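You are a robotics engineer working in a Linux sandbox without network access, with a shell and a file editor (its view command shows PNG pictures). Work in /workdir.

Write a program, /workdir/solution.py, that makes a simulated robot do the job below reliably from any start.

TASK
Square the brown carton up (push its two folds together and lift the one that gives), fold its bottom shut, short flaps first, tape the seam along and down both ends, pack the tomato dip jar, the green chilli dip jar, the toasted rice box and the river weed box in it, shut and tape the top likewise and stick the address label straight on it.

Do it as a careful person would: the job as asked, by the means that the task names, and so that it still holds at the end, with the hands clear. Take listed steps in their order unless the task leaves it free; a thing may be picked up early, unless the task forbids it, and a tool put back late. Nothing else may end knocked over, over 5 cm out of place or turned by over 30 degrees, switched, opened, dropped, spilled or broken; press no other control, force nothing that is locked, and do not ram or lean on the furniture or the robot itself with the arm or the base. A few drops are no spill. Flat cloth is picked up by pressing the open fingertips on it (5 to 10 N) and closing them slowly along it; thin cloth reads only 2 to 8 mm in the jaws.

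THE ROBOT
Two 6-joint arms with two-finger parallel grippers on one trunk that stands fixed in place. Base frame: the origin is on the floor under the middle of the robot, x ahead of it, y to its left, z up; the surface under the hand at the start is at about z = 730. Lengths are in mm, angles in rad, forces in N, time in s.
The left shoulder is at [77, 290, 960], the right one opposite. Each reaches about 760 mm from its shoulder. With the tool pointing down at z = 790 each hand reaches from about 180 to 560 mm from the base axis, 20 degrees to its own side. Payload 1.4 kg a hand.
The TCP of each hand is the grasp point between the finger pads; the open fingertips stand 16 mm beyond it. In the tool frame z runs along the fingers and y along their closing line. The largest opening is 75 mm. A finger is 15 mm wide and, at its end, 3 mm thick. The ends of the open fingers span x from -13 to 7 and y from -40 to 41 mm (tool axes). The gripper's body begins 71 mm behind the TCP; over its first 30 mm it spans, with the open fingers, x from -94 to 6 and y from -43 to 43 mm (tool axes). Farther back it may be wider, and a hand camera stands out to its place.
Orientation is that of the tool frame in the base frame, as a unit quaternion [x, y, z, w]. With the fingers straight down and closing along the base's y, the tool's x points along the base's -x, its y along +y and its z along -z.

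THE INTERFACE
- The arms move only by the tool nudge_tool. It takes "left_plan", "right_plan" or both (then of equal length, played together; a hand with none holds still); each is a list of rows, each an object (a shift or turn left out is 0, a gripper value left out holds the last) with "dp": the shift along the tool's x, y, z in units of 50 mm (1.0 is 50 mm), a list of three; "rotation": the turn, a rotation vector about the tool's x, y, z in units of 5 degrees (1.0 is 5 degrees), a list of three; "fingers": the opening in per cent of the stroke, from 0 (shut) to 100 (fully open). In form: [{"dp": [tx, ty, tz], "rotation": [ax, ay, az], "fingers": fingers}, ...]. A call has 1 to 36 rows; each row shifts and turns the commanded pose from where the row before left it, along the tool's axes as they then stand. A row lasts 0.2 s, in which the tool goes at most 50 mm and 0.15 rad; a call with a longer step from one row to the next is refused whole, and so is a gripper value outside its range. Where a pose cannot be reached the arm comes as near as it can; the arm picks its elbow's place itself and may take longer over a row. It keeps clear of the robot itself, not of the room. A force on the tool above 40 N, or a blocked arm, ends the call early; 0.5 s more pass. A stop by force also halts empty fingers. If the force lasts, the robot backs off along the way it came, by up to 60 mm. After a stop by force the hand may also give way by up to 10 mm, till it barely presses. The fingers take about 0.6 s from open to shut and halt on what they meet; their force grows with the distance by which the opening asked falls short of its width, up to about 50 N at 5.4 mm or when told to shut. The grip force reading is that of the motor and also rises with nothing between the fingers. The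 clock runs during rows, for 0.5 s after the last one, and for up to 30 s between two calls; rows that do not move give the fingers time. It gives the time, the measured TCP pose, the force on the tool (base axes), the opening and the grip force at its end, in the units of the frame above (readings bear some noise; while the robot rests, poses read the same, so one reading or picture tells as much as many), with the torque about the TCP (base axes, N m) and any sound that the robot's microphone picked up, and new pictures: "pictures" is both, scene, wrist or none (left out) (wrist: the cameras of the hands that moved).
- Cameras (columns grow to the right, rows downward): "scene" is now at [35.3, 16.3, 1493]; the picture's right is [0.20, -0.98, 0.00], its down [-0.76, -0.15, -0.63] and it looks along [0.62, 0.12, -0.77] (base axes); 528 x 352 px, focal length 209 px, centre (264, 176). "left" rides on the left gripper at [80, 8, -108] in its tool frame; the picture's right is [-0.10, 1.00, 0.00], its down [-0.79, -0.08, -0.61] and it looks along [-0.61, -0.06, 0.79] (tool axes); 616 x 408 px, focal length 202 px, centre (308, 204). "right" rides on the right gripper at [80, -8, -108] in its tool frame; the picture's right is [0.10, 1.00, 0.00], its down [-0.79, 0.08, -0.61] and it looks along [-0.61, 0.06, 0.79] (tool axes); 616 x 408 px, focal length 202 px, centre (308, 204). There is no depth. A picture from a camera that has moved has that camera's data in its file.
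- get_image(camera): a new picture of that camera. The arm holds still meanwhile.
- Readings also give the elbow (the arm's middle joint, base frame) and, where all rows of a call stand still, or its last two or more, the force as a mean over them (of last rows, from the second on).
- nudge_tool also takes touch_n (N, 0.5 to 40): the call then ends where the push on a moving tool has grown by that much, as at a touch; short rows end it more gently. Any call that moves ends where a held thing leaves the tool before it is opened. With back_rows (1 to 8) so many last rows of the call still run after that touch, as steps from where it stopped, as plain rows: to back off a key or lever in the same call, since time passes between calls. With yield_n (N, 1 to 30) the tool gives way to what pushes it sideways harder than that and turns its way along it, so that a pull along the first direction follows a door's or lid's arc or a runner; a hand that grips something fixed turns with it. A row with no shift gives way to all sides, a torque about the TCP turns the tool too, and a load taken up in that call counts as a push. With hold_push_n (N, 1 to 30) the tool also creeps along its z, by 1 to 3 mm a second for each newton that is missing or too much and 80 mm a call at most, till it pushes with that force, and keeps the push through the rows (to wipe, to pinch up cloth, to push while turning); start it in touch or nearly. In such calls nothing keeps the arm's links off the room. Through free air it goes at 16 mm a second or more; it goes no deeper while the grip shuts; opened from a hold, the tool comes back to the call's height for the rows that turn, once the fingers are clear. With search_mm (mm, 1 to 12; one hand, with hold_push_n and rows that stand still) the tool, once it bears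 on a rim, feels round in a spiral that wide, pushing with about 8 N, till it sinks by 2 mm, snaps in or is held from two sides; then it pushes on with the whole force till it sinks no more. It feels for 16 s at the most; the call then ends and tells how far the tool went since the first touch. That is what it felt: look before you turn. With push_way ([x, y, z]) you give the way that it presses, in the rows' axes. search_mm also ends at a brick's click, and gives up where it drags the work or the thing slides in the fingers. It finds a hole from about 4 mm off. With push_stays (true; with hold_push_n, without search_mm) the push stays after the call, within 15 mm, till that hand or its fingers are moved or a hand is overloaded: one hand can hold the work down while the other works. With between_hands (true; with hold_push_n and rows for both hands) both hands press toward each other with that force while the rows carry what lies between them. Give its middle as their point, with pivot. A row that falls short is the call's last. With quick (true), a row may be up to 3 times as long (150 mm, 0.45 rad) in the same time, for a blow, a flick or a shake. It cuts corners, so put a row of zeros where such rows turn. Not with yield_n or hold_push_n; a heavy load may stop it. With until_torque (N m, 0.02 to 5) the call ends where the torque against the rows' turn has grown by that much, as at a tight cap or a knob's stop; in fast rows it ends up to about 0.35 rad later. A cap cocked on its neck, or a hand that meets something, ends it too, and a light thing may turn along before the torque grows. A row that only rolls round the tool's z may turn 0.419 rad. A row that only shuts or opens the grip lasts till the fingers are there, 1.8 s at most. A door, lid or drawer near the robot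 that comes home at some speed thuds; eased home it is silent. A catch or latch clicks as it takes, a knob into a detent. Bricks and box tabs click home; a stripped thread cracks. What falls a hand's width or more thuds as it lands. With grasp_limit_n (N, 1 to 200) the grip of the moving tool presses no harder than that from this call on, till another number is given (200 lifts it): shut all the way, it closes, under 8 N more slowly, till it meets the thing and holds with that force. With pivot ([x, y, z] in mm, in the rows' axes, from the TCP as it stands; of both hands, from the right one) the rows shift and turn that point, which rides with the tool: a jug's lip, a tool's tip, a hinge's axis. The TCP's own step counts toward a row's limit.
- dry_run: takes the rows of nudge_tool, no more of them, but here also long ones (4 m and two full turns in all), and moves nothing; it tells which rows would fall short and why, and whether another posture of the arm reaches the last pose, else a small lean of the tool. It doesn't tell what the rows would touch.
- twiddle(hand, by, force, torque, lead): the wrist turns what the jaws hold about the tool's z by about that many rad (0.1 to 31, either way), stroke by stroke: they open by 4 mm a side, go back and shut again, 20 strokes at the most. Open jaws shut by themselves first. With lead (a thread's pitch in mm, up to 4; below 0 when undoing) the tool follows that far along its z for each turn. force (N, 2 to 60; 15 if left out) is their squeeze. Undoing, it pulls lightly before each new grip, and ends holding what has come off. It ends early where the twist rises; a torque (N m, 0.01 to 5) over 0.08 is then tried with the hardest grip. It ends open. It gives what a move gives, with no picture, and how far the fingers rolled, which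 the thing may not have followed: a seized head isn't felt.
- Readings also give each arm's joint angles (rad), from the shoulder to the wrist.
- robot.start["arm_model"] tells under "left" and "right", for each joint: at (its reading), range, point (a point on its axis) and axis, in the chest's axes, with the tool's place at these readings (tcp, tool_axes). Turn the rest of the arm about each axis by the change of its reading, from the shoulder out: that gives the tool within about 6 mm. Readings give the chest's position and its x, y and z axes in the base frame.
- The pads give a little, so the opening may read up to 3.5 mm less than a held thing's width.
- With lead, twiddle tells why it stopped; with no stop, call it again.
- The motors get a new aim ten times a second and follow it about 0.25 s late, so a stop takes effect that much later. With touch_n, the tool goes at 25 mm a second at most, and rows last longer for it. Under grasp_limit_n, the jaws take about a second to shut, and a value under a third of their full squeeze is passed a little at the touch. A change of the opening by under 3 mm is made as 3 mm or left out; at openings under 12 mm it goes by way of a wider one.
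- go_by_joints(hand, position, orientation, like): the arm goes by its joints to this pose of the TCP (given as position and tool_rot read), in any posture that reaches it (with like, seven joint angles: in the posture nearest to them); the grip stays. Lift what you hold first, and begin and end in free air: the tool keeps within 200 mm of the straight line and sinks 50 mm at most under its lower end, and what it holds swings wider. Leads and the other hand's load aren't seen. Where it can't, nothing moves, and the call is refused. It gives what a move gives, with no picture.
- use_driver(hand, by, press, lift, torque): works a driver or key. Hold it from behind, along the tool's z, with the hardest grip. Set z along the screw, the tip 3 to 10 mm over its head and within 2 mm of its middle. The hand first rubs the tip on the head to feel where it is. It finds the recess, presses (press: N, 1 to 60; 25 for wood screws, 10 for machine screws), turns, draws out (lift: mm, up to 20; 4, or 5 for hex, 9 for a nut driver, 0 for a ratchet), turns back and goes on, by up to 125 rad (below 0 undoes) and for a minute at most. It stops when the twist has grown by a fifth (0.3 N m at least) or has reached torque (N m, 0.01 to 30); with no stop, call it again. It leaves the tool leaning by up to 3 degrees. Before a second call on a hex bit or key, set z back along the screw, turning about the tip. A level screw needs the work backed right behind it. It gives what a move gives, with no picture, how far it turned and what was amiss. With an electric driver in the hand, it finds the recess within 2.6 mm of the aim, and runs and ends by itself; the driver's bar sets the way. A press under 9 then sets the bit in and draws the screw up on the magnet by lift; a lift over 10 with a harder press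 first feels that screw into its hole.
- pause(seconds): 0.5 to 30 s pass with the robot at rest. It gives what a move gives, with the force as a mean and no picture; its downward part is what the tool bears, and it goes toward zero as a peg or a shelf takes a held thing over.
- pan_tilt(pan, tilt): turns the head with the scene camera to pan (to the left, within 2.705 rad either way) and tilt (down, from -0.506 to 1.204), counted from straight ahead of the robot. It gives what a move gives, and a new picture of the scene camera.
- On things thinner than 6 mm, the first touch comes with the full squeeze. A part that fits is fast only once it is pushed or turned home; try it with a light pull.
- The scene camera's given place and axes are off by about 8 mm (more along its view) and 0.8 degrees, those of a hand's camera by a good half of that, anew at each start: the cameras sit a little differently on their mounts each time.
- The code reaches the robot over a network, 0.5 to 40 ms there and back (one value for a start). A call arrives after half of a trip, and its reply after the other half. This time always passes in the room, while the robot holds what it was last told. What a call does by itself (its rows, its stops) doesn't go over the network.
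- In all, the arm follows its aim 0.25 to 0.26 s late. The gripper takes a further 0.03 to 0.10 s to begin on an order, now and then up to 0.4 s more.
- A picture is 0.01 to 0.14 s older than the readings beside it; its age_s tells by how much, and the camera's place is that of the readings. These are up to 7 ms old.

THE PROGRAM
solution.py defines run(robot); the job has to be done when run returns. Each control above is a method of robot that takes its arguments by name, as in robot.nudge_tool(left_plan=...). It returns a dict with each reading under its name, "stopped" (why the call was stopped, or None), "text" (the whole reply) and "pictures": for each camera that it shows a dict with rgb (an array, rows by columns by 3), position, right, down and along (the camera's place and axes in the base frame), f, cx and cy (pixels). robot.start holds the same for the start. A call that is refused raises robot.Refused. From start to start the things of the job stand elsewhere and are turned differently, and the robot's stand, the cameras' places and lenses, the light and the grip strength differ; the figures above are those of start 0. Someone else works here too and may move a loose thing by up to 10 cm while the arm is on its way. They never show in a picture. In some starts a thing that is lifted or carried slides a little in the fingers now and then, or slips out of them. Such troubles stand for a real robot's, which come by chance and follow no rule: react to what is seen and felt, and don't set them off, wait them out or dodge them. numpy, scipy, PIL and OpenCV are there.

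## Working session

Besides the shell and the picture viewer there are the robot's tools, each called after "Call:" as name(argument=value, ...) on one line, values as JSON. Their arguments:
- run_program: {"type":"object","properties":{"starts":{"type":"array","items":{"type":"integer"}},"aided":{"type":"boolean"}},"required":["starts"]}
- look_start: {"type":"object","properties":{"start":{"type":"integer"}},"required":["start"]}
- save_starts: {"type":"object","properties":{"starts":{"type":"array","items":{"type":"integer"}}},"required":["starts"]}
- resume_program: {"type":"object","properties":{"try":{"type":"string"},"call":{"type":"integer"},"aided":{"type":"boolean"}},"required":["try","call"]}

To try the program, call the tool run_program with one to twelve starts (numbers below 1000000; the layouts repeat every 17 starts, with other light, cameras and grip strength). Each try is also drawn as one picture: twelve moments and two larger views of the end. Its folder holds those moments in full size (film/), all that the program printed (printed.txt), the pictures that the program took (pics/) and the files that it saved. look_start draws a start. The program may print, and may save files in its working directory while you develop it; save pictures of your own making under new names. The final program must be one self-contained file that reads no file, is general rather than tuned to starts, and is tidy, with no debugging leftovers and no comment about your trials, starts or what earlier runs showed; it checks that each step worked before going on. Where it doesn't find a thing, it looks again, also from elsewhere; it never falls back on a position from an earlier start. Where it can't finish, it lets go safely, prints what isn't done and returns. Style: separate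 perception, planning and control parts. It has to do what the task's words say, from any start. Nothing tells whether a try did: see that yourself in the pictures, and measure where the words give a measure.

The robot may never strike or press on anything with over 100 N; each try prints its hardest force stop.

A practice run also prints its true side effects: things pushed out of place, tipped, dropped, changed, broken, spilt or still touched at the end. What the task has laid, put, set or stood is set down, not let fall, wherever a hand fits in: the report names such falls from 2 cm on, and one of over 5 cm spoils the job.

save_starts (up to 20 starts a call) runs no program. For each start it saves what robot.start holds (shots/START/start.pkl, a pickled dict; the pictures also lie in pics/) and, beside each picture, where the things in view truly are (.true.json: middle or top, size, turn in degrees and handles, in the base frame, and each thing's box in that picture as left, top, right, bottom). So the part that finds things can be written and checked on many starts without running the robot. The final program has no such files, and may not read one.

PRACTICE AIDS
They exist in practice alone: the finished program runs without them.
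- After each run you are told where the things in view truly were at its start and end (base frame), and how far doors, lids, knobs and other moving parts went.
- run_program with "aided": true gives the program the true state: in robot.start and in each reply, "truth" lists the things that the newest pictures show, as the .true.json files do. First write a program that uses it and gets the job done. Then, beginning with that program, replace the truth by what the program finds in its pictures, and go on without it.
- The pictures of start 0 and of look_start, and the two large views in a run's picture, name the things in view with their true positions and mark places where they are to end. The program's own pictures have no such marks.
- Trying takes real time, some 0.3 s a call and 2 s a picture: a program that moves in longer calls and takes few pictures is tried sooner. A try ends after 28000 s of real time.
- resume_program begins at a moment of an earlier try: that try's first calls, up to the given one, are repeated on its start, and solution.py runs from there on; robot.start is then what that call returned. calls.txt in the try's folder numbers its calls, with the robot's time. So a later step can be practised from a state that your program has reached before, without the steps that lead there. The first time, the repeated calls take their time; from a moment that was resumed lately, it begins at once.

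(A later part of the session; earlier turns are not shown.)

```bash
cd /workdir && cat src/40_control.py src/45_eyes.py
```

```text
# ======================================================================
# Control
# ======================================================================

class Arm:
    """One arm's state: what it was told, and where it truly is."""

    def __init__(self, name, start):
        self.name = name
        chain = Chain(name, start["arm_model"][name])
        reading = self.reading(start)
        self.model = ArmModel(chain, reading.inverse() * View(name, start["pictures"][name]).given)
        self.read(start)
        self.fingers = 100 * min(1, self.width / 75)
        self.load, self.held, self.holds = (0.0, np.zeros(3)), None, None
        self.forget_command()

    def reading(self, reply):
        rotation = Rotation.from_quat(reply[self.name + "_tool_rot"]).as_matrix()
        return Pose(reply[self.name + "_position"], rotation)

    def read(self, reply):
        chain = self.model.chain
        q = np.array(reply[self.name + "_joint angles"])[chain.JOINTS]
        self.read_pose = self.reading(reply)
        self.q_read = q + np.clip(chain.inverse(self.read_pose)[0] - q, -0.001, 0.001)
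        self.force = np.array(reply[self.name + "_ft_force"], float)
        self.width = reply[self.name + "_grip_width"]

    def forget_command(self):
        """Take the arm's present place for its command."""
        self.command, self.q_command = self.read_pose, self.q_read
        self.q_goal = self.model.true_joints(self.q_read)
        self.lead, self.push = np.zeros(6), np.zeros(3)
        self.trim, self.adrift, self.told_fingers = np.zeros(6), True, None

    def carrying(self, q):
        """How far the joints must lead to bear what the hand holds."""
        weight, at = self.load
        return self.model.torques(q, weight * Z, at) * self.model.GIVE if weight else 0

    @property
    def q_flexed(self):
        """The read joints, with the links' flex under the present load."""
        model = self.model
        load = (self.q_command - self.q_read) * model.STIFFNESS
        load -= np.clip(load, -0.04 * model.STIFFNESS ** 0.6, 0.04 * model.STIFFNESS ** 0.6)
        return self.q_read + model.sag(self.q_read) - load * model.FLEX

    @property
    def q(self):
        return self.q_flexed + self.model.calibration[:6]

    @property
    def pose(self):
        return self.model.forward(self.q)

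    @property
    def goal(self):
        return self.model.forward(self.q_goal)

    @property
    def busy(self):
        return self.holds is not None or bool(self.push.any())

    @property
    def opening(self):
        """The opening that the fingers have, or will have."""
        return max(self.width, 0.75 * self.fingers)

    def balls(self, poses=None, opening=None):
        """The balls that fill the arm at its goal, or at each of some poses."""
        q = self.q_goal if poses is None else self.model.inverse(Pose.stack(poses))[0]
        return body_balls(self.model, q, self.opening if opening is None else opening, self.held)

    def error(self, at=FINGERTIP):
        """The force that would bring a point of the tool to its goal."""
        return self.model.stiffness(self.q, at) @ (self.goal(at) - self.pose(at))

    def lead_of(self, push, at):
        """How far the command must lead the tool to exert a force."""
        return norm(np.linalg.solve(self.model.stiffness(self.q, at), push))

    @property
    def lag(self):
        """From where the tool is to where it should be."""
        return self.goal.p - self.pose.p


class Go:
    """A waypoint: a pose or joint angles, the opening in mm, and a force to exert."""

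    def __init__(self, to=None, opening=None, push=None, at=FINGERTIP):
        self.to, self.opening, self.push, self.at = to, opening, push, at


class Rig:
    """Moves the arms in true coordinates and takes calibrated pictures."""

    def __init__(self, robot):
        self.robot = robot
        self.left, self.right = Arm("left", robot.start), Arm("right", robot.start)
        self.arms = {"left": self.left, "right": self.right}
        self.calibration = Calibration({name: arm.model for name, arm in self.arms.items()})
        self.balances = {name: View(name, picture).balance() for name, picture in robot.start["pictures"].items()}
        self.heard = ""

    def call(self, control, **arguments):
        try:
            reply = getattr(self.robot, control)(**arguments)
        except self.robot.Refused as refusal:
            raise Trouble(f"the robot refused a call: {refusal}") from None
        if "left_position" in reply:
            for arm in self.arms.values():
                arm.read(reply)
        self.heard += "".join(line for line in reply["text"].splitlines() if line.startswith("heard"))
        return reply

    def look(self, camera):
        view = View(camera, self.call("get_image", camera=camera)["pictures"][camera])
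        if camera in self.arms:
            view.q, view.opening = self.arms[camera].q_flexed, self.arms[camera].width
        view.pose = self.calibration.camera(view)
        view.cast, view.table_level = self.balances[camera]
        view.blockers = np.vstack([np.column_stack(body_balls(arm.model, arm.q, arm.width, arm.held))
                                   for arm in self.arms.values()])
        return view

    def move(self, left=None, right=None, speed=150, spin=0.6, rest=0, **options):
        """Lead one or both arms through waypoints together."""
        ways = {arm: way if isinstance(way, list) else [way]
                for arm, way in ((self.left, left), (self.right, right)) if way is not None}
        steps = {arm: [(arm.q_goal, arm.lead, arm.fingers)] for arm in ways}
        for i in range(max(map(len, ways.values()))):
            legs = {arm: way[i] if i < len(way) else Go() for arm, way in ways.items()}
            legs = {arm: leg if isinstance(leg, Go) else Go(leg) for arm, leg in legs.items()}
            count = max(self.rows_needed(arm, steps[arm][-1], leg, speed / 5, spin / 5)
                        for arm, leg in legs.items())
            for arm, leg in legs.items():
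                steps[arm] += self.interpolate(arm, steps[arm][-1], leg, count)
                arm.push = arm.push if leg.push is None else leg.push
        steps = {arm: rows[1:] + rows[-1:] * rest for arm, rows in steps.items()}
        for first in range(0, len(next(iter(steps.values()))), 36):
            self.play({arm: rows[first:first + 36] for arm, rows in steps.items()}, options)

    @staticmethod
    def lead_for(arm, q, leg, lead):
        if leg.push is None:
            return lead
        return arm.model.torques(q, leg.push, leg.at) * arm.model.GIVE

    @staticmethod
    def joints_along(arm, q, leg, parts):
        if leg.to is None:
            return np.tile(q, (len(parts), 1))
        if isinstance(leg.to, np.ndarray):
            return q + (leg.to - q) * parts[:, None]
        joints, margin = arm.model.inverse(arm.model.forward(q).towards(leg.to, parts))
        if margin[parts > 0].min() < -0.08:
            raise Trouble(f"the {arm.name} hand cannot reach a place")
        return joints

    def rows_needed(self, arm, before, leg, shift, angle):
        q, lead, _ = before
        parts = np.linspace(0, 1, 9)
        joints = self.joints_along(arm, q, leg, parts)
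        joints = joints + lead + (self.lead_for(arm, joints, leg, lead) - lead) * parts[:, None]
        poses = arm.model.forward(joints)
        length, turned = 8 * np.max(poses[:-1].gap(poses[1:]), 1)
        swing = 8 * np.abs(np.diff(joints, axis=0)).max()
        return max(1, int(np.ceil(max(length / shift, turned / angle, swing / 0.25) - 1e-6)))

    def interpolate(self, arm, before, leg, count):
        q, lead, fingers = before
        if leg.opening is not None:
            fingers = float(np.clip(leg.opening / 0.75, 0, 100))
        parts = np.arange(1, count + 1) / count
        joints = self.joints_along(arm, q, leg, parts)
        leads = lead + (self.lead_for(arm, joints, leg, lead) - lead) * parts[:, None]
        return [(q, lead, fingers) for q, lead in zip(joints, leads)]

    def play(self, steps, options):
        plans, ends = {}, {}
        for arm, rows in steps.items():
            plan, command, fingers, chain = [], arm.command, arm.told_fingers, arm.model.chain
            for q, lead, opening in rows:
                q_command = np.clip(arm.model.read_joints(q) + lead + arm.carrying(q) + arm.trim,
                                    chain.low + 0.003, chain.high - 0.003)
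                pose = chain.forward(q_command)
                length, angle = command.gap(pose)
                pose = command.towards(pose, min(1, 49 / (length + 1e-6), 0.148 / (angle + 1e-6)))
                step = command.inverse() * pose
                plan.append({"dp": (step.p / 50).tolist(),
                             "rotation": (np.degrees(log_rot(step.R)) / 5).tolist()})
                if opening != fingers:
                    plan[-1]["fingers"] = fingers = opening
                command = pose
            plans[arm.name + "_plan"], ends[arm] = plan, (command, q_command, *rows[-1])
        reply = self.call("nudge_tool", **plans, **options)
        stopped = reply["stopped"] or ("out of reach" if "out of reach" in reply["text"] else None)
        for arm, end in ends.items():
            arm.command, arm.q_command, arm.q_goal, arm.lead, arm.fingers = end
            arm.told_fingers = arm.fingers
            if stopped:
                arm.forget_command()
        if stopped:
            raise Trouble(f"a move ended early: {stopped}")

    def anchor(self, arm):
        """In free air, give the command as an absolute pose: stops and limits make it drift."""
        arm.trim, arm.adrift = np.zeros(6), False
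        arm.q_command = arm.model.read_joints(arm.q_goal) + arm.carrying(arm.q_goal)
        arm.command = arm.model.chain.forward(arm.q_command)
        self.call("go_by_joints", hand=arm.name, position=arm.command.p.tolist(),
                  orientation=Rotation.from_matrix(arm.command.R).as_quat().tolist(),
                  like=np.insert(arm.q_command, 2, 0).tolist())

    def settle(self, *arms, within=1.0, tries=3):
        """In free air, make up for friction and load till the tools are at their goals."""
        for _ in range(tries):
            late = [arm for arm in arms if np.linalg.norm(arm.lag) > within]
            if not late:
                return
            for arm in late:
                arm.trim = np.clip(arm.trim + 0.9 * (arm.q_goal - arm.q), -0.2, 0.2)
            self.move(**{arm.name: Go() for arm in late})

    def bear(self, speed=120, **legs):
        """Move tools that rest on something and change their forces, in steps that the robot allows."""
        arms = {self.arms[name]: leg for name, leg in legs.items()}
        before = {arm: (arm.goal, arm.push) for arm in arms}
        steps = max(arm.lead_of(leg.push - arm.push, leg.at) / (26 if arm.lead_of(leg.push, leg.at) < 70 else 13)
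                    for arm, leg in arms.items())
        for part in np.linspace(0, 1, 2 + int(steps))[1:]:
            self.move(speed=speed, **{arm.name: Go(arms[arm].to and pose.towards(arms[arm].to, part), arms[arm].opening,
                                                   push + (arms[arm].push - push) * part, arms[arm].at)
                                      for arm, (pose, push) in before.items()})

    def grip(self, arm, opening, **options):
        self.move(**{arm.name: Go(opening=opening)}, rest=1, **options)


class Eyes:
    """Takes pictures and keeps the world up to date with them."""
    HEAD = ((-0.25, 0.95), (0.3, 0.85), (-0.8, 1.0))

    def __init__(self, rig, world):
        self.rig, self.world = rig, world

    def screened(self, views, name):
        for view in views:
            view.screens = self.world.solids("table", "surroundings", "label feeder", name)
        return views

    def allowed(self, name):
        """A test for places at which a thing of that name may be."""
        others = self.world.solids("table", "surroundings", "carton", name)
        return lambda point: self.world.table.in_use(point) and (
            name == "address label" or distance(others, vec(*point[:2], TABLE + 20)) > 0)

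    def search(self, view, thing):
        fit = search(self.screened([view], thing.name)[0], thing, self.allowed(thing.name))
        return fit and fit.thing

    def fit(self, views, thing, spread=leeway(10, 6), reach=20):
        """The thing near where it is thought to be, or None."""
        fit = Fit(self.screened(views, thing.name), thing, spread, reach)
        return fit if fit.quality > 0.6 and fit.count > 10 else None

    def find(self, thing, *arms, spread=leeway(10, 6)):
        """A thing as some hands' cameras and the scene camera show it now, or None."""
        views = [self.rig.look(arm.name) for arm in arms]
        fit = self.fit(views, thing, spread) if views and not isinstance(thing, Carton) else None
        if fit is None or fit.count < 25:
            views.append(self.rig.look("scene"))
            fit = self.fit(views, thing, spread)
        for view in views[::-1] * (fit is None):
            guess = self.search(view, thing)
            fit = guess and self.fit(views, guess, spread)
            if fit:
                break
        return fit and self.world.put(fit.thing)

    def find_table(self):
        """Find the table and what can be seen on it. Returns the picture."""
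        for pan, tilt in self.HEAD:
            self.rig.call("pan_tilt", pan=pan, tilt=tilt)
            view = self.rig.look("scene")
            try:
                self.world.set_table(Table(view))
            except Trouble:
                continue
            for kind in (Carton(), Gun(), Label(), *GOODS):
                self.discover(view, kind)
            return view
        raise Trouble("the table was not found")

    def discover(self, view, kind):
        thing = self.search(view, kind)
        if isinstance(thing, Carton):
            thing = right_way_round(view, thing)
        if isinstance(thing, Label):
            thing = thing.at(thing.pose * Pose(R=rz(180 * (thing.pose.R[:, 1] @ self.world.table.pose.R[:, 0] < 0))))
            self.world.put(thing.feeder())
        return thing and self.world.put(thing)

    def calibrate(self, first, views):
        """Calibrate with the things that stayed put from a first scene picture to now. False if the carton did not."""
        last, things = self.rig.look("scene"), []
        for name in ("carton", "tape gun", "address label", *[good.name for good in GOODS]):
            fits = [name in self.world.things and self.fit([view], self.world[name]) for view in (first, last)]
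            if all(fits) and np.all(np.less(fits[0].thing.pose.gap(fits[1].thing.pose), (4, 0.1))):
                things.append(self.world[name])
            elif name == "carton":
                return False
        views, before = [first, *views], first.pose
        first.screens = []
        if len(self.rig.calibration.fit(views, things[:1], 18)) < 0.6 * len(views):
            return False
        for thing in things[1:]:
            thing.pose = Pose(first.at_height(first.project(thing.pose.p, before)[0], thing.pose.p[2]), thing.pose.R)
        for doubt in (5, 2):
            self.rig.calibration.fit(views, things, doubt)
        if "address label" in self.world.things:
            self.world.put(self.world["address label"].feeder())
        for arm in self.rig.arms.values():
            arm.q_goal = arm.model.true_joints(arm.q_command)
        return True
```

```bash
cd /workdir && cat src/50_hands.py src/60_job.py
```

```text
class Hands:
    """The moves that all steps are made of."""

    def __init__(self, rig):
        self.rig, self.left, self.right = rig, rig.left, rig.right
        self.world = World()
        self.eyes, self.plan = Eyes(rig, self.world), Planner(self.world, rig.left, rig.right)

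    def move(self, arm, way, **options):
        self.rig.move(**{arm.name: way}, **options)

    def move_all(self, ways, **options):
        self.rig.move(**{arm.name: way for arm, way in ways.items()}, **options)

    def bear(self, legs, **options):
        self.rig.bear(**{arm.name: leg for arm, leg in legs.items()}, **options)

    def go(self, arm, to, opening=None, **room):
        """Take a hand through free air to a pose or a posture."""
        q = to if isinstance(to, np.ndarray) else arm.model.inverse(to)[0]
        widest = arm.opening if opening is None else max(opening, arm.opening)
        if np.abs(q - arm.q_goal).max() < 0.01 and opening is None:
            return
        way = self.plan.space(arm, widest, **room).route(arm.q_goal, q)
        self.move(arm, [Go(posture, opening) for posture in way], speed=230, spin=0.7)
        if arm.adrift or np.abs(arm.q_goal - arm.q + arm.trim).max() > 0.02 or arm.trim.any():
            self.rig.anchor(arm)

    def park(self, *arms):
        for arm in arms:
            self.go(arm, Planner.PARKS[arm.name])

    def locate(self, thing, *arms, **options):
        """A thing as it is now. If it is not seen, the hands make way and then look for it themselves."""
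        seen = self.eyes.find(thing, *arms, **options)
        idle = [arm for arm in (self.right, self.left) if not arm.busy]
        if not seen and idle:
            self.park(*idle)
            seen = self.eyes.find(thing, **options)
        for arm in idle * (not seen):
            for q in self.plan.lookouts(arm, thing.pose.p, 2, (220, 380), 30):
                self.go(arm, q)
                seen = seen or self.eyes.find(thing, arm, **options)
            self.park(arm)
            if seen:
                break
        if not seen:
            raise Trouble(f"the {thing.name} was not found")
        return seen

    def approach(self, name, plan, **options):
        """Bring hands to their places before a thing, anew if it is then seen elsewhere.

        The plan takes the thing and gives what was chosen, and a function that gives for
        the thing a waypoint for each hand. Returns the thing and what was chosen."""
        for _ in range(4):
            thing = self.world[name]
            chosen, hover = plan(thing)
            legs = hover(thing)
            self.park(*[arm for arm in (self.left, self.right) if arm not in legs and not arm.busy])
            for arm, leg in legs.items():
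                self.go(arm, leg.to, leg.opening)
            goals = [arm.q_goal for arm in legs]
            seen = self.locate(thing, *legs, **options)
            length, angle = thing.pose.gap(seen.pose)
            if length < 14 and angle < 0.14 and all(arm.q_goal is q for arm, q in zip(legs, goals)):
                self.move_all(hover(seen), speed=80)
                self.rig.settle(*legs)
                return seen, chosen
        raise Trouble(f"the {name} does not stay in its place")

    def drag(self, start, goal, touches, force):
        """Press fingertips on a thing that they hover over, and lead its frame from a start to a goal."""
        def legs(frame, height, pushes):
            return {arm.name: Go(touch.pose(frame, height * Z), push=pushes[arm], at=touch.tip) for arm, touch in touches.items()}
        weight = {arm: -force * Z for arm in touches}
        self.rig.move(**legs(start, 0, {arm: 0 * Z for arm in touches}), speed=50)
        self.rig.bear(**legs(start, 0, weight))
        count = 1 + int(max(norm(goal(touch.point) - start(touch.point)) for touch in touches.values()) / 30)
        frames = [slide(start, goal, part) for part in np.linspace(0, 1, count + 1)]
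        friction = dict.fromkeys(touches, 0.4 * force)
        for before, after in zip(frames, frames[1:]):
            ways = {arm: unit(after(touch.point) - before(touch.point) + 1e-6 * X) for arm, touch in touches.items()}
            self.rig.move(**legs(after, 0, {arm: weight[arm] + friction[arm] * ways[arm] for arm in touches}), speed=80)
            for arm, touch in touches.items():
                friction[arm] = np.clip(friction[arm] + 0.7 * arm.error(touch.tip) @ ways[arm], 0, force)
        self.rig.bear(**{arm.name: Go(arm.pose, push=0 * Z, at=touch.tip) for arm, touch in touches.items()})
        self.move_all({arm: arm.goal.moved(30 * Z) for arm in touches})

    def grasp(self, thing, hold):
        """Close in on a thing that the hand hovers before, and grip it."""
        arm, pose = hold.arm, thing.pose * hold.pose
        self.move(arm, pose.backed(20), speed=110)
        self.rig.settle(arm, within=1.5, tries=1)
        self.move(arm, pose, speed=60)
        self.rig.grip(arm, 0)

    def pick(self, good, hold):
        arm = hold.arm
        self.grasp(good, hold)
        if abs(arm.width - 2 * good.shape[0].half[0] + 4) > 9:
            self.release(hold)
            raise Trouble(f"the grip missed the {good.name}")
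        hold = Hold(arm, good.pose.inverse() * arm.pose, min(hold.opening, 64), hold.way_in)
        arm.holds, arm.held = (good, hold), good.balls(arm.pose)
        del self.world.things[good.name]
        self.move(arm, arm.pose.moved(30 * Z), speed=80)
        return hold

    def set_down(self, good, hold, goal, height=30):
        """Carry a good to a pose and let it go there."""
        arm, pose = hold.arm, goal * hold.settled(0.5)
        self.go(arm, pose.moved(height * Z))
        self.rig.settle(arm, within=1.5)
        self.move(arm, pose.moved(-3 * Z), speed=50)
        self.release(hold)
        return self.world.put(good.at(goal))

    def release(self, hold):
        arm = hold.arm
        self.rig.grip(arm, hold.opening)
        arm.holds, arm.held, arm.load = None, None, (0.0, np.zeros(3))
        self.move(arm, arm.goal.backed(hold.way_in), speed=110)

    def grip_card(self, hold):
        self.rig.grip(hold.arm, 0)
        if not 1.0 < hold.arm.width < 6:
            self.release(hold)
            raise Trouble("the grip missed the flap")
        hold.arm.holds = (self.world["carton"], hold)


# ======================================================================
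# The job
# ======================================================================

class Job(Hands):
    """The steps of the job. Each can be begun anew after trouble."""

    def __init__(self, rig):
        super().__init__(rig)
        self.place = self.gun_home = None

    @property
    def carton(self):
        return self.world["carton"]

    def survey(self):
        """Find everything, and calibrate the arms and the cameras on it."""
        self.world.put(Thing("surroundings", [block((100, 900), (-900, 900), (0, 90)),
                                              block((690, 900), (-900, 900), (0, 400))]))
        self.park(self.left, self.right)
        first, views = self.eyes.find_table(), []
        if "carton" not in self.world.things:
            self.seek(Carton())
        for arm in (self.right, self.left):
            postures = self.plan.lookouts(arm, Planner.flat_frame(self.carton.pose).p, 11, (250, 400), 50)
            while postures:
                q = postures.pop(int(np.argmin([np.abs(q - arm.q_goal).max() for q in postures])))
                try:
                    self.go(arm, q, 0)
                except Trouble:
                    continue
                views.append(self.rig.look(arm.name))
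            self.park(arm)
        if not self.eyes.calibrate(first, views):
            raise Trouble("the cameras could not be calibrated")
        view = self.rig.look("scene")
        for kind in (Gun(), Label(), *GOODS):
            if kind.name not in self.world.things:
                self.seek(kind)
            elif not self.eyes.fit([view], self.world[kind.name], leeway(2, 2), 8):
                self.locate(self.world[kind.name])
        self.gun_home, self.place = self.world["tape gun"].pose, self.plan.work_place()

    def seek(self, kind):
        """Look all over the table, with both hands' cameras, for a thing that has not been seen yet."""
        for arm, side in ((self.left, 1), (self.right, -1)):
            for q in self.plan.lookouts(arm, self.world.table.pose((-100, 200 * side, 0)), 3, (280, 420), 50):
                self.go(arm, q)
                if self.eyes.discover(self.rig.look(arm.name), kind):
                    return self.park(arm)
            self.park(arm)
        raise Trouble(f"the {kind.name} was not found")

    # ---------------------------------------------------------------- making room

    def clear(self, rooms, better_not=()):
        """Take the goods out of some rooms, if possible to places that are outside further ones too."""
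        for _ in range(10):
            inside = [good for good in self.world.goods() if good.gap(rooms) < 0]
            if not inside:
                return
            movable = next((good for good in inside if self.plan.move_away(good, rooms, better_not)), None)
            if movable:
                self.move_away(movable.name, rooms, better_not)
            else:
                self.get_at(inside[0], rooms)
        raise Trouble("the table could not be cleared")

    def get_at(self, good, rooms):
        """Make it easier to take a good: take away a neighbour that is in the way, or pull it nearer."""
        around = [*rooms, Solid(good.pose, (190, 190, 400), True)]
        for other in sorted(self.world.goods(), key=lambda other: norm(other.pose.p - good.pose.p))[1:]:
            if other.gap(around[-1:]) < 0 and self.plan.move_away(other, around):
                return self.move_away(other.name, around, ())
        if isinstance(good, Jar):
            raise Trouble(f"no way was found to move the {good.name}")

        def plan(packet):
            arm, touch, _ = chosen = self.plan.pull(packet)
            return chosen, lambda packet: {arm: Go(touch.pose(packet.pose, 30 * Z), 0)}
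        packet, (arm, touch, goal) = self.approach(good.name, plan)
        self.drag(packet.pose, goal, {arm: touch}, 3.5)
        self.locate(packet.at(goal), arm)

    def move_away(self, name, rooms, better_not):
        def plan(good):
            chosen = self.plan.move_away(good, rooms, better_not)
            if not chosen:
                raise Trouble(f"no way was found to move the {name}")
            hold = chosen[0]
            return chosen, lambda good: {hold.arm: Go(hold.hover(good.pose), hold.opening)}
        good, (hold, goal) = self.approach(name, plan)
        hold = self.pick(good, hold)
        self.locate(self.set_down(good, hold, goal), hold.arm)

    def make_room(self):
        """Drag the flat carton to where both hands can square it, with the goods out of their way."""
        def here():
            return Planner.flat_frame(self.carton.pose)

        def squaring_room(frame):
            return [solid.placed(frame) for solid in self.plan.squaring_room()]

        work_room = [*self.plan.work_room(self.place), Planner.FAR_ROOM]
        self.locate(self.carton)
        for _ in range(3):
            if self.plan.fold_pitches(here()):
                far = any(good.gap([Planner.FAR_ROOM]) < 0 for good in self.world.goods())
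                return far and self.clear([Planner.FAR_ROOM, *squaring_room(here())], work_room)
            goal, haste = self.plan.squaring_place()
            self.clear(Planner.swept_room(here(), goal, haste) + squaring_room(goal), work_room)
            for _ in range(6):
                if self.plan.fold_pitches(here()) or np.all(np.less(here().gap(goal), (4, 0.03))):
                    break
                self.drag_carton(goal, haste)
        raise Trouble("the flat carton could not be brought to a place where it can be squared")

    def drag_carton(self, goal, haste):
        def plan(carton):
            start = Planner.flat_frame(carton.pose)
            length, angle = start.gap(goal)
            end = slide(start, goal, np.minimum(1, min(0.65 / (angle + 1e-3), 1 / haste if length > 40 else 1)), haste)
            touches = self.plan.carton_drag(start, end)
            return (touches, end), lambda carton: {
                arm: Go(touch.pose(Planner.flat_frame(carton.pose), 30 * Z), 0) for arm, touch in touches.items()}
        carton, (touches, end) = self.approach("carton", plan)
        self.drag(Planner.flat_frame(carton.pose), end, touches, 4.0)
        self.locate(carton.at(end * Planner.flat_frame(carton.pose).inverse() * carton.pose), self.left, self.right)

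    # ---------------------------------------------------------------- squaring and standing

    def square(self, attempt=0):
        """Push the folds together, lift the right one, and overbend the walls so that they rest square."""
        arms, heights = (self.left, self.right), (None, (9.0, 7.0, 11.0)[attempt % 3])

        def legs(frame, pitches, places, pushes=(None, None)):
            ways = {}
            for arm, side, pitch, place, height, push in zip(arms, (-1, 1), pitches, places, heights, pushes):
                ways[arm] = Planner.fold_tool(frame, side, pitch, *place, height)
                ways[arm].push = None if push is None else frame.R @ push
            return ways

        def plan(carton):
            pitches = self.plan.fold_pitches(Planner.flat_frame(carton.pose))
            if not pitches:
                raise Trouble("the carton lies where it cannot be squared")
            return pitches, lambda carton: legs(Planner.flat_frame(carton.pose), pitches, ((-192, 18), (192, 24)))

        def tips():
            return np.array([frame.local(arm.pose(leg.at))[::2] for arm, leg in legs(frame, pitches, ((0, 0), (0, 0))).items()])

        def push(rise, force):
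            """Have the right fold where it is when its wall has risen by that angle."""
            place = fold + 150 * vec(cos(rise) - 1, sin(rise) - sin(Carton.FLAT))
            way = unit(vec(foot[0] - place[0], 0, (foot[1] - place[1]) * np.interp(rise, (50, 80), (1, 0))))
            self.bear(legs(frame, pitches, (foot, place), (-force * way[0] * X - Z, force * way)), speed=80)

        carton, pitches = self.approach("carton", plan)
        frame = Planner.flat_frame(carton.pose)
        self.move_all(legs(frame, pitches, ((-192, -1), (192, 5)), (-1.5 * Z, -1.5 * Z)), speed=30)
        self.move_all(legs(frame, pitches, zip((-179, 179), tips()[:, 1]), (1.5 * (X - Z), -1.5 * (X + Z))), speed=30)
        foot, fold = tips()
        for rise, force in ((2.1, 3.5), (8, 10), (9, 18 + 3 * min(attempt, 2)), (14, 13), (22, 9), (30, 7), (40, 6)):
            push(rise, force)
        if fold[0] - foot[0] - norm(np.subtract(*tips())) < 8:
            for rise, force in ((30, 4), (15, 3), (3, 1)):
                push(rise, force)
            raise Trouble("the fold did not give")
        for rise, force in ((55, 5), (70, 4), (85, 3), (100, 2.5)):
            push(rise, force)
        for height in (135, 115):
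            self.move_all(legs(frame, pitches, (foot, (fold[0] - 165, height)), (-0.5 * Z, -3 * Z)), speed=40)
        self.move(self.left, [legs(frame, pitches, [place], [0 * Z])[self.left] for place in Planner.FOLD_WAYS[-1][-2:]])
        for height in (80, 55, 40):
            self.move(self.right, Planner.fold_tool(frame, 1, pitches[1], fold[0] - 165, height).to, speed=60)
        self.world.put(carton.folded(shear=135))
        self.park(self.left)
        self.move(self.right, Go(Planner.fold_tool(frame, 1, pitches[1], fold[0] - 150, 195).to, push=0 * Z), speed=45)
        self.world.put(carton.folded(shear=87))
        self.park(self.right)
        if abs(self.locate(self.carton, self.left, spread=Carton.LOOSE).shear - 88) > 12:
            raise Trouble("the carton did not stay square")

    def upend(self, end):
        """Take the lying carton by its upper long flap and stand it with that end up."""
        def entry(carton, wall, hold, bend):
            return Pose((carton.flap(wall, end) * hold.pose).p, (carton.flap(wall, end, bend) * hold.pose).R)

        def plan(carton):
            wall, hold, bend, _ = chosen = self.plan.upend(end, self.place)
            return chosen, lambda carton: {hold.arm: Go(entry(carton, wall, hold, bend).backed(hold.way_in), hold.opening)}

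        carton, (wall, hold, bend, goal) = self.approach("carton", plan, spread=Carton.LOOSE)
        arm = hold.arm
        self.move(arm, entry(carton, wall, hold, bend), speed=80)
        self.move(arm, Go((carton.flap(wall, end, bend) * hold.pose).moved(8 * Z), 30), speed=60)
        self.grip_card(hold)
        self.move(arm, [carton.at(Planner.upending(carton, goal, part)).flap(wall, end, bend * max(0, 1 - 3 * part))
                        * hold.pose for part in np.linspace(0, 1, 7)[1:]])
        self.stand(carton.at(goal).folded({(wall, end): 0}), wall, end, hold)

    def stand(self, carton, wall, end, hold):
        """Lower the carton, held by a flap, to where it is to stand, and let it go."""
        self.world.put(carton)
        self.move(hold.arm, carton.flap(wall, end) * hold.pose, speed=50)
        self.rig.settle(hold.arm, within=2.5, tries=2)
        self.release(Hold(hold.arm, hold.pose, 30, 60))
        self.locate(carton, hold.arm, spread=Carton.LOOSE)

    def bring_to_place(self, end):
        """Carry the standing carton by a flap to the work place, unless it is there."""
        goal = self.carton.standing(self.place, end)

        def plan(carton):
            wall, hold = chosen = self.plan.shift(end, goal)
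            return chosen, lambda carton: {hold.arm: Go(hold.hover(carton.flap(wall, end)), hold.opening)}

        self.clear([*self.plan.work_room(self.place), Planner.FAR_ROOM])
        for _ in range(3):
            length, angle = self.carton.pose.gap(goal)
            if length < 14 and angle < 0.1:
                return
            carton, (wall, hold) = self.approach("carton", plan, spread=Carton.LOOSE)
            self.move(hold.arm, carton.flap(wall, end) * hold.pose, speed=80)
            self.grip_card(hold)
            self.move(hold.arm, [(carton.at(carton.pose.towards(goal, part)).flap(wall, end) * hold.pose).moved(22 * Z)
                                 for part in np.linspace(0, 1, 4)], speed=100)
            self.stand(carton.at(goal), wall, end, hold)
        raise Trouble("the carton could not be brought to the work place")
```

Call:
resume_program(try="074_start5", call=97, aided=true)

```text
start 5: the program ran to its end; ended at 281 s after 154 calls; force stops 0; side effects: ct rice broken; ct weed broken; picture: runs/076_start5/film.png
truly, at the start (base frame, mm): brown carton middle [442.0, -131.0, 732.0], turned -83.0 degrees; tomato dip jar middle [474.0, 133.0, 763.0], turned -75.0 degrees; brown carton inside top [400.0, -136.0, 808.0], turned -83.0 degrees; green chilli dip jar middle [381.0, 132.0, 763.0], turned -157.0 degrees; toasted rice box middle [627.0, 25.0, 750.0], turned 73.0 degrees; river weed box middle [582.0, 121.0, 747.0], turned -123.0 degrees; address label middle [736.0, 132.0, 805.0], turned -97.0 degrees; brown carton left bottom flap middle [356.0, -112.0, 738.0], turned to 0.0 degrees (shut 90.0, open 0.0); brown carton front bottom flap middle [356.0, -142.0, 732.0], turned to 0.0 degrees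 (shut 90.0, open 0.0); brown carton left wall middle [438.0, -101.0, 738.0], turned to 2.0 degrees (shut 90.0, open 0.0); brown carton back bottom flap middle [376.0, -291.0, 741.0], turned to 0.0 degrees (shut 90.0, open 0.0); black die middle [516.0, 440.0, 742.0], turned -90.0 degrees; brass die middle [516.0, 360.0, 742.0], turned -90.0 degrees; brown carton back wall middle [461.0, -280.0, 741.0], turned to 178.0 degrees (shut 90.0, open 0.0); brown carton left top flap middle [520.0, -91.0, 738.0], turned to 0.0 degrees (shut 90.0, open 0.0); brown carton front top flap middle [528.0, -120.0, 732.0], turned to 0.0 degrees (shut 90.0, open 0.0)
truly, at the end (base frame, mm): brown carton middle [436.0, -207.0, 854.0], turned -51.0 degrees; tomato dip jar middle [464.0, 170.0, 763.0], turned -75.0 degrees; brown carton inside top [496.0, -159.0, 896.0], turned -51.0 degrees; green chilli dip jar middle [381.0, 132.0, 763.0], turned -157.0 degrees; toasted rice box middle [627.0, 24.0, 750.0], turned 73.0 degrees; river weed box middle [584.0, 123.0, 747.0], turned -125.0 degrees; address label middle [736.0, 132.0, 805.0], turned -97.0 degrees; brown carton back wall middle [563.0, -120.0, 854.0], turned to 94.6 degrees (shut 90.0, open 0.0); brown carton back top flap middle [563.0, -121.0, 768.0], turned to 0.5 degrees (shut 90.0, open 0.0); brown carton left wall middle [433.0, -80.0, 854.0], turned to 85.4 degrees (shut 90.0, open 0.0); brown carton back bottom flap middle [567.0, -117.0, 940.0], turned to -7.9 degrees (shut 90.0, open 0.0); brown carton left top flap middle [433.0, -80.0, 772.0], turned to 0.0 degrees (shut 90.0, open 0.0); label feeder middle [761.0, 128.0, 767.0], turned -97.0 degrees; brown carton left bottom flap middle [433.0, -80.0,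 936.0], turned to 0.0 degrees (shut 90.0, open 0.0); hand wheel middle [611.0, 280.0, 737.0], turned -90.0 degrees; copper die middle [516.0, 280.0, 742.0], turned -90.0 degrees
truly, parts that move: brown carton left bottom flap turns from 90 (shut) to 0 (open) degrees: 0 at the start, 0 to 0 on the way, 0 at the end; brown carton front bottom flap turns from 90 (shut) to 0 (open) degrees: 0 at the start, -1.7 to 1.5 on the way, 0 at the end; brown carton left wall turns from 90 (shut) to 0 (open) degrees: 2 at the start, 2 to 135 on the way, 85.4 at the end; brown carton back bottom flap turns from 90 (shut) to 0 (open) degrees: 0 at the start, -27 to 0.3 on the way, -7.9 at the end; brown carton back wall turns from 90 (shut) to 0 (open) degrees: 178 at the start, 45 to 178 on the way, 94.6 at the end; brown carton left top flap turns from 90 (shut) to 0 (open) degrees: 0 at the start, 0 to 0 on the way, 0 at the end; brown carton front top flap turns from 90 (shut) to 0 (open) degrees: 0 at the start, -0.2 to 4.2 on the way, -0.2 at the end; brown carton back top flap turns from 90 (shut) to 0 (open) degrees: 0 at the start, -0.1 to 0.5 on the way, 0.5 at the end
[151] == square
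[191] == upend
[202] river weed box 4 43.2 5.9
[204] river weed box 8 43.2 4.8
[206] river weed box 12 42.2 11.6
[208] river weed box 16 41.8 14.5
[210] river weed box 20 41.2 19.0
[212] river weed box 25 39.0 22.0
[214] river weed box 30 37.2 26.0
[216] river weed box 36 35.4 28.3
[218] river weed box 42 32.4 33.8
[220] river weed box 200 26.8 45.1
[231] toasted rice box 4 43.2 5.7
[233] toasted rice box 8 43.2 5.5
[235] toasted rice box 12 42.2 11.8
[237] toasted rice box 16 41.8 14.3
[239] toasted rice box 20 41.4 19.2
[241] toasted rice box 25 40.0 20.8
[243] toasted rice box 30 37.8 26.5
[245] toasted rice box 36 36.0 28.8
[247] toasted rice box 42 33.8 31.3
[249] toasted rice box 200 27.8 44.7
calls 251
```

```bash
cd /workdir && cat old/xlib.py; ls old
```

```text
def plan_pinch(b,c,path,axis,lead,at=vec(0,0,0)):
    """axis: carton axis from left hand to right hand"""
    L,R=b.left,b.right; out={}
    half=abs(axis@Carton.HALF)
    F=axes(axis,Y)   # z along pinch axis
    for arm,sg in ((L,1),(R,-1)):
        n=sg*axis    # pushing direction
        if arm is lead:
            a,s=grid(range(-45,46,5),range(0,360,10))
            Rr=axes(n,Y)@rz(s)@ry(a); tip=np.stack([np.where(a>0,-13,7)*(a!=0),0*a,0*a+16],-1)
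            G=tip_pose(at-n*half,Rr,tip); P=[p*G for p in path]; op=66; cost=np.abs(a)/300
        else:
            a,s,r=grid((35,50,65),range(-60,61,20),range(0,360,20))
            Rr=axes(path[0].R@n,Z)@rz(s)@ry(-a)@rz(r)
            nl=np.swapaxes(Rr,1,2)@(path[0].R@n); tip=np.stack([np.where(nl[:,0]>0,7,-13),np.sign(nl[:,1])*3,0*a+16],-1)
            P=[tip_pose(p(at-n*half),rz(heading(p.R@n)-heading(path[0].R@n))@Rr,tip) for p in path]; op=0; cost=a/300+np.abs(s)/400
        m=np.full(len(a),1.)
        for i,(p,Pi) in enumerate(zip(path,P)):
            k=np.nonzero(m>0)[0]
            sp=b.space(arm,op,other=False); sp.near=c.copy(p).solids()
            row=[Pi[k]]+([Pi[k].moved(-30*p.R@n)] if i in (0,len(path)-1) else [])+([P[i-1][k]] if i else [])
            m[k]=np.minimum(m[k],sp.rate(Pose.stack(row[:2] if i in (0,len(path)-1) else row[:1],1),enough=12))
        i=int(np.argmax(m-cost)); print(arm.name,'a',a[i],'s',s[i],'merit',round(m[i],2))
        out[arm]=([Pi[i] for Pi in P],tip[i],op,n)
    return out

def pinch(b,c,path,axis,lead,at=vec(0,0,0),F=6,peek=()):
    L,R=b.left,b.right
    plan=plan_pinch(b,c,path,axis,lead,at)
    def step(i,gap,f,w=0):
        return {a.name:Go(P[i].moved(-gap*path[i].R@n),push=f*path[i].R@n+w*Z,at=tip) for a,(P,tip,op,n) in plan.items()}
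    for a,(P,tip,op,n) in plan.items(): b.go(a,P[0].moved(-30*path[0].R@n),op,carton=c)
    b.move(**step(0,10,0)); b.settle(L,R); b.state('near')
    b.move(**step(0,0,0),speed=40); b.move(**step(0,0,F),speed=50); b.state('pinch'); b.box()
    for i in range(1,len(path)):
        b.move(**step(i,0,F,.6*(i<len(path)-1)),speed=90,spin=.5)
        if i in peek: b.state(); b.box(i); print('      want',path[i].p.round(0),(100*path[i].R[:,1]).round(0))
    b.move(**step(-1,0,0),speed=50); b.move(**step(-1,30,0),speed=60); b.box('free')

def shift_by_flap(b,c,goal,end,walls=('front','back','left','right')):
    best=(-9,)
    for arm in (b.left,b.right):
        for wall in walls:
            if abs(c.flaps[wall,end])>15: continue
            u,a,f=grid((-30,0,30),range(-60,61,15),(0,180))
            G=c.flap(wall,end)*Pose(np.stack([u,50+0*u,0*u],-1),rz(a)@axes(-Y,X)@rz(f))
            P=c.pose*G
            m=b.space(arm,40,carton=c,other=False).rate(Pose.stack([P.backed(55),P],1),enough=8)
            m=np.minimum(m,b.space(arm,40,other=False).rate(Pose.stack([c.pose.towards(goal,t)*G for t in (0,.5,1)]+[(goal*G).backed(55)],1)))
            s=m-np.abs(u)/300-np.abs(a)/500; i=int(np.argmax(s))
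            if s[i]>best[0]: best=(s[i],arm,wall,G[i],u[i],a[i])
    s,arm,wall,G,u,a=best; print(arm.name,wall,u,a,round(s,2)); h=arm.name; P=c.pose*G
    b.go(arm,P.backed(55),40,carton=c); b.settle(arm); b.move(**{h:P},speed=80); b.grip(arm,0)
    b.move(**{h:[c.pose.towards(goal,t).moved(25*Z)*G for t in (0,.33,.66,1)]+[(goal*G).moved(3*Z)]},speed=100); b.settle(arm,within=3,tries=1)
    b.grip(arm,40); b.move(**{h:(goal*G).backed(65)},speed=90)



def hold_flap(b,c,arm,wall,end,towards,turn=0):
    u,a,f,bend=grid((40,60,75),range(-90,91,10),(0,180),(-10,0,8))
    bend=bend+c.flaps[wall,end]*(c.flaps[wall,end]>15); F=c.flap(wall,end); u=u*np.sign((c.pose.R@F.R[:,0])@towards)
    g=Pose(np.stack([u,55+0*u,0*u],-1),rz(a)@axes(-Y,X)@rz(f)); P=c.pose*c.flap(wall,end,bend)*g
    m=b.space(arm,40,carton=c).rate(Pose.stack([P.backed(55),P],1),enough=6,supple=.15)
    if turn:
        c2=c.copy(); c2.flaps.update({(w,end):90 for w in('left','right')}); c2.flaps[wall,end]=turn
        Q=c.pose*c2.flap(wall,end)*g
        m=np.minimum(m,b.space(arm,20,carton=c2,touch=True,other=False,free_balls=FINGER_BALLS).rate(Pose.stack([P,c.pose*c2.flap(wall,end,turn/2)*g,Q,Q.backed(50)],1)[:,2:],enough=4,supple=.15))
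    i=int(np.argmax(m+np.abs(u)/300-np.abs(a)/900-np.abs(bend-c.flaps[wall,end])/40-.3*P.R[:,:,2]@towards)); print('hold',u[i],a[i],f[i],bend[i],round(m[i],2)); P=P[i]
    b.go(arm,P.backed(55),40,carton=c); b.settle(arm); b.move(**{arm.name:P},speed=80); b.grip(arm,0); print('   width',arm.width)
    c.flaps[wall,end]=bend[i]
    return g[i]

def flap_torque(wall,a):
    return (1.4 if wall in('front','back') else 1)*(0.08+0.55*np.radians(a-.6*max(0,a-10)))

_z=np.arange(16,-40,-2.)
FINGER=np.array([(x,y,z) for z in _z for x in (6.5,np.interp(-z,(-16,0,20,35,45),(-13,-22,-42,-62,-94))) for y in np.array((1,-1))*np.interp(-z,(-16,20,55),(3,10,25))])
TIP=vec(-3,0,16)
def touching(F,Rm,u,rho):
    """tool poses whose shut fingers just touch the outer face of flap frame F; also the push per unit of normal force"""
    Rl=F.R.T@Rm; P=(FINGER-TIP)@np.swapaxes(Rl,-1,-2)
    def depth(rho): return np.where(P[...,1]+rho<=75,P[...,2],-99).max(-1)
    slope=np.clip((depth(rho-6)-depth(rho+2))/8,0,1.5)
    tip=F(np.stack(np.broadcast_arrays(u,rho,-1.75-depth(rho)),-1))
    return tip_pose(tip,Rm,TIP),(F.R[:,2]-slope[...,None]*F.R[:,1])

def pushed_to(c,wall,end,pose):
    P=(c.pose*c.flap(wall,end,0)).local(pose(FINGER)); rho=np.hypot(P[:,1],P[:,2])
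    a=np.degrees(np.arctan2(P[:,2],P[:,1])+1.75/rho)
    return a[rho<=max(75,rho.min()+1)].max(),rho.min()

def plan_push(b,c,arm,wall,end,target,along,other=True):
    az=heading(c.pose.p-arm.model.chain.base)
    p,s,r=grid(range(-10,61,10),range(-60,61,10),range(-120,121,15))
    Rm=down(az,p)@rx(s)@rz(r)
    u=along*np.sign(c.flap(wall,end).R[:,0]@(X if wall in('front','back') else Z))
    def at(c,a,k,off=0):
        F=c.pose*c.flap(wall,end,a)
        P,n=touching(F,Rm[k],u,np.interp(a,(0,60),(52,61))); return P.moved(-off*F.R[:,2]),n
    slope=lambda a:np.sqrt(np.maximum(norm(at(c,a,slice(None))[1])**2-1,0))
    edge=slope(70)+slope(target); m=np.where((edge<.3)&(slope(0)<1.45),1.,-1)
    for a,off in ((0,15),(45,0),(90,0),(target,0)):
        k=np.nonzero(m>0)[0]; c2=c.copy(); c2.flaps[wall,end]=a
        sp=b.space(arm,0,other=other,free_balls=FINGER_BALLS-8); P=c2.panels(); sp.near=[P.pop((wall,end)).placed(c.pose)]
        sp.solids+=[s_.placed(c.pose) for kk,s_ in P.items() if not(kk[1]==end and c.flaps[kk]>75 )]
        m[k]=np.minimum(m[k],sp.rate(at(c,a,k,off)[0][:,None],enough=12,supple=.2))
    cost=.5*(1+Rm[:,2,2])+.2*np.abs(slope(0)-.6)+edge
    i=int(np.argmax(np.where(m>0,m-cost-np.abs(r)/900,-9))); print(arm.name,wall,'p s r',p[i],s[i],r[i],'m',round(m[i],2),'d',Rm[i,:,2]*100,'x',Rm[i,:,0]*100,'slope',slope(0)[i].round(2))
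    return lambda c,a,off=0: at(c,a,i,off)

def crease(b,c,arm,wall,end,target,holder,along=0,pin=6,log=True):
    at=plan_push(b,c,arm,wall,end,target,along); h=arm.name
    a=c.flaps[wall,end]
    b.go(arm,at(c,a,18)[0],0,carton=c); b.settle(arm)
    b.move(**{h:at(c,a)[0],holder.name:Go(push=-pin*Z)},speed=60)
    held=holder.pose.p; extra=0; c0=c.pose; c=c.copy()
    for i in range(22):
        goal=min(a+16,target+4); P,n=at(c,goal)
        f=np.clip(flap_torque(wall,goal)/.065+extra,0,17)*n
        b.move(**{h:Go(P,push=f,at=TIP),holder.name:Go(push=-f*(1,1,0)-pin*Z,at=vec(0,0,0))},speed=70)
        c.pose=c0.moved((holder.pose.p-held)*(1,1,0))
        a,rho=pushed_to(c,wall,end,arm.pose)
        way=unit(n); k=1/(way@np.linalg.solve(arm.model.stiffness(arm.q,TIP),way))
        extra+=.6*k*np.radians(goal-a)*60
        if log: print(f'[{b.n}] goal {goal:.0f} at {a:.0f} rho {rho:.0f} f {norm(f):.1f} k {k:.2f} shift',c.pose.p-c0.p,'lag',arm.lag,'F',arm.force.round(0))
        if log and i%4==3: b.box()
        if a>target-3: break
    return c,at,a

def relax(b,c,arm,at,a,back,holder=None):
    w={arm.name:[Go(at(c,a)[0],push=0*Z)]+[at(c,t)[0] for t in np.linspace(a,back,4)[1:]]+[at(c,back)[0].moved(25*Z)]}
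    if holder: w[holder.name]=Go(push=0*Z)
    b.move(**w,speed=70)

def turn_flap(b,c,arm,wall,end,g,angles):
    b.move(**{arm.name:[Go(c.pose*c.flap(wall,end,t)*g,push=-3*Z,at=vec(0,0,0)) for t in angles]},speed=60,spin=.5)

def let_go(b,c,arm,wall,end,g,angles):
    P=[c.pose*c.flap(wall,end,t)*g for t in angles]
    b.move(**{arm.name:[Go(p,push=0*Z) for p in P]},speed=60,spin=.5); b.grip(arm,30); b.move(**{arm.name:P[-1].backed(55)},speed=80)

def plan_shut(b,c,end,x,arm):
    up=Carton.ENDS[end]*c.pose.R[:,1]; right=c.pose.R[:,0]*np.sign(c.pose.R[:,0]@-Y)
    lean,tip,f=grid(range(30,66,5),(0,),(1,-1))
    Rm=axes(-up*cos(lean)[:,None]+right*sin(lean)[:,None],f[:,None]*right)
    def at(a,k):
        corner=np.stack([np.where(f[k]>0,-13,7),0*f[k],16+0*f[k]],-1)
        return tip_pose(c.pose.p+right*x+up*(48+3.5+64*cos(a)),Rm[k],corner),corner
    k=np.arange(len(f)); sp=b.space(arm,60,other=False); c2=c.copy(); c2.flaps.update({(w,end):90 for w in Carton.HINGE}); sp.near=c2.solids()
    m=sp.rate(Pose.stack([at(a,k)[0] for a in (0,45,90)],1)); print('shut',np.c_[lean,f,m*100].astype(int).tolist())
    i=int(np.argmax(m-np.abs(lean-45)/100))
    return lambda a:at(a,i)

def gun_at(S,u,h,tilt):
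    """S: seam frame (origin top middle, x = way of taping, z up). roller centre at (u,0,h); tilt of the handle toward +x"""
    R=ry(tilt)@np.array([[0,-1,0],[0,0,1],[-1,0,0.]])
    return S*Pose(np.stack(np.broadcast_arrays(u,0.,h),-1)-apply(R,Gun.ROLLER),R)

def standing(x,y,hd,end):
    """carton pose standing with the given end up on the open flaps"""
    up=Carton.ENDS[end]
    return Pose((x,y,TABLE+123.5),rz(hd)@np.array([[1,0,0],[0,0,-up],[0,up,0.]]))

def gun_pose(b):
    t=b.T['red tape gun']; return b.gauge*Pose(t['centre']-29*Z,rz(t['yaw']))

def take_gun(b,G,g,c):
    R=b.right; P=G*g
    b.go(R,P.backed(70),55,carton=c); b.settle(R); b.move(right=P.backed(15),speed=80); b.settle(R,tries=1); b.move(right=P,speed=50); b.grip(R,0); b.state('gun',arms=[R])
    g=G.inverse()*R.pose; R.load=(Gun.WEIGHT,g.inverse()(Gun.BALANCE))
    return g

def lay_gun(b,G,g):
    R=b.right
    b.move(right=(G*g).moved(12*Z),speed=80); b.settle(R,tries=2); b.move(right=G*g,speed=40); R.load=(0.,np.zeros(3)); R.trim=R.trim*0
    b.move(right=G*g,speed=40); b.state('laid',arms=[R]); b.grip(R,55); b.move(right=(G*g).backed(75))

def shut_both(b,c,end,x=-55):
    L=b.left; at=plan_shut(b,c,end,x,L)
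    b.go(L,at(20)[0],75,carton=c); b.settle(L)
    P0,t=at(90); top=P0(t)[2]; op=75; L.push=0*Z
    for i in range(22):
        h=L.pose(t)[2]-top
        op=min(op,np.interp(h,(4,14,24,32,38),(24,32,46,60,75)))
        goal=max(h-14,-6)
        b.move(left=Go(P0.moved(goal*Z),op,L.push,t),speed=70)
        lag=L.goal(t)-L.pose(t); push=L.push+.9*L.model.stiffness(L.q,t)@lag; L.push=push*min(1,28/norm(push))
        if h<3: break
    b.state(f'shut {L.push}',arms=[L])

def seam(c,end):
    up=Carton.ENDS[end]*c.pose.R[:,1]; way=c.pose.R[:,0]*np.sign(c.pose.R[:,0]@Y)
    return Pose(c.pose.p+49.75*up,axes(up,way))

def gun_balls(g):
    return np.vstack([s.placed(g.inverse()).balls(24) for s in Gun.SOLIDS])

def tape_truth(b):
    for k,t in b.seen.items():
        if 'tape' in k: print('    ',k,{a:v for a,v in t.items() if a not in('name','box','size','handles','foot_top_z')})


def roll(b,S,g,path,tag='',speed=45):
    """path rows: u,h,tilt,normal angle (0 = +x, 90 = down, 180 = -x),force"""
    R=b.right; at=g.inverse()(Gun.ROLLER); drag=b.mem.get('drag',0.); way=[]
    for u,h,t,a,f in path:
        n=S.R@vec(cos(a),0,-sin(a)); d=S.R@vec(sin(a),0,cos(a))
        way.append(Go(gun_at(S,u,h,t)*g,push=f*n+drag*d,at=at))
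    b.move(right=way,speed=speed,spin=.4,soft=True)
    lag=R.goal(at)-R.pose(at); b.mem['drag']=np.clip(drag+.6*(d@R.model.stiffness(R.q,at)@d)*(lag@d),0,4)
    G=(S.inverse()*R.pose*g.inverse()).R
    print(f'[{b.n}]',tag,(u,h,t),'roller',S.local(R.pose(at)),f'tilt {np.degrees(np.arctan2(-G[0,0],-G[2,0])):.0f} yaw {heading(G[:,2])-90:.0f} roll {np.degrees(G[2,2]):.0f}',f'drag {b.mem["drag"]:.1f}')

def plan_press(b,c,S,g,gun_poses):
    L,R=b.left,b.right
    u,v,p,s,r=grid((-20,15,50),(-55,-30,0),(30,40,50,60),range(-60,61,15),range(-120,121,20))
    at=S(np.stack([u,v,0*u],-1)); Rm=down(heading(at-L.model.chain.base),p)@rx(s)@rz(r)
    low=np.argmin((Rm@FINGER[:4].T)[:,2],-1); tip=FINGER[low]; P=tip_pose(at,Rm,tip)
    balls=[body_balls(R.model,b.ik(R,G*g),22,gun_balls(g)) for G in gun_poses]
    sp=b.space(L,0,carton=c,touch=True,skip=('gun',),free_balls=14); sp.other=(np.vstack([x[0] for x in balls]),np.concatenate([x[1] for x in balls]))
    m=sp.rate(Pose.stack([P,P.moved(30*Z)],1),enough=15)
    cost=np.abs(v)/200+.6*(1+Rm[:,2,2]); i=int(np.argmax(np.where(m>0,m-cost,-9))); print('press',u[i],v[i],p[i],s[i],r[i],m[i].round(2),(m>0).sum(),Rm[i][:,2]*100)
    return P[i],tip[i]
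cal1.pkl
cal1.py
cal2.py
cal3.py
cal4.py
cal5.pkl
cal5.py
cal6.py
calib0.pkl
calib11.pkl
calib13.pkl
calib5.pkl
calib5_old.pkl
calib7.pkl
dev.py
kin.py
plib.py
src_070
src_071
src_v1
stiff.py
t_survey.py
x1.py
xlib.py
```

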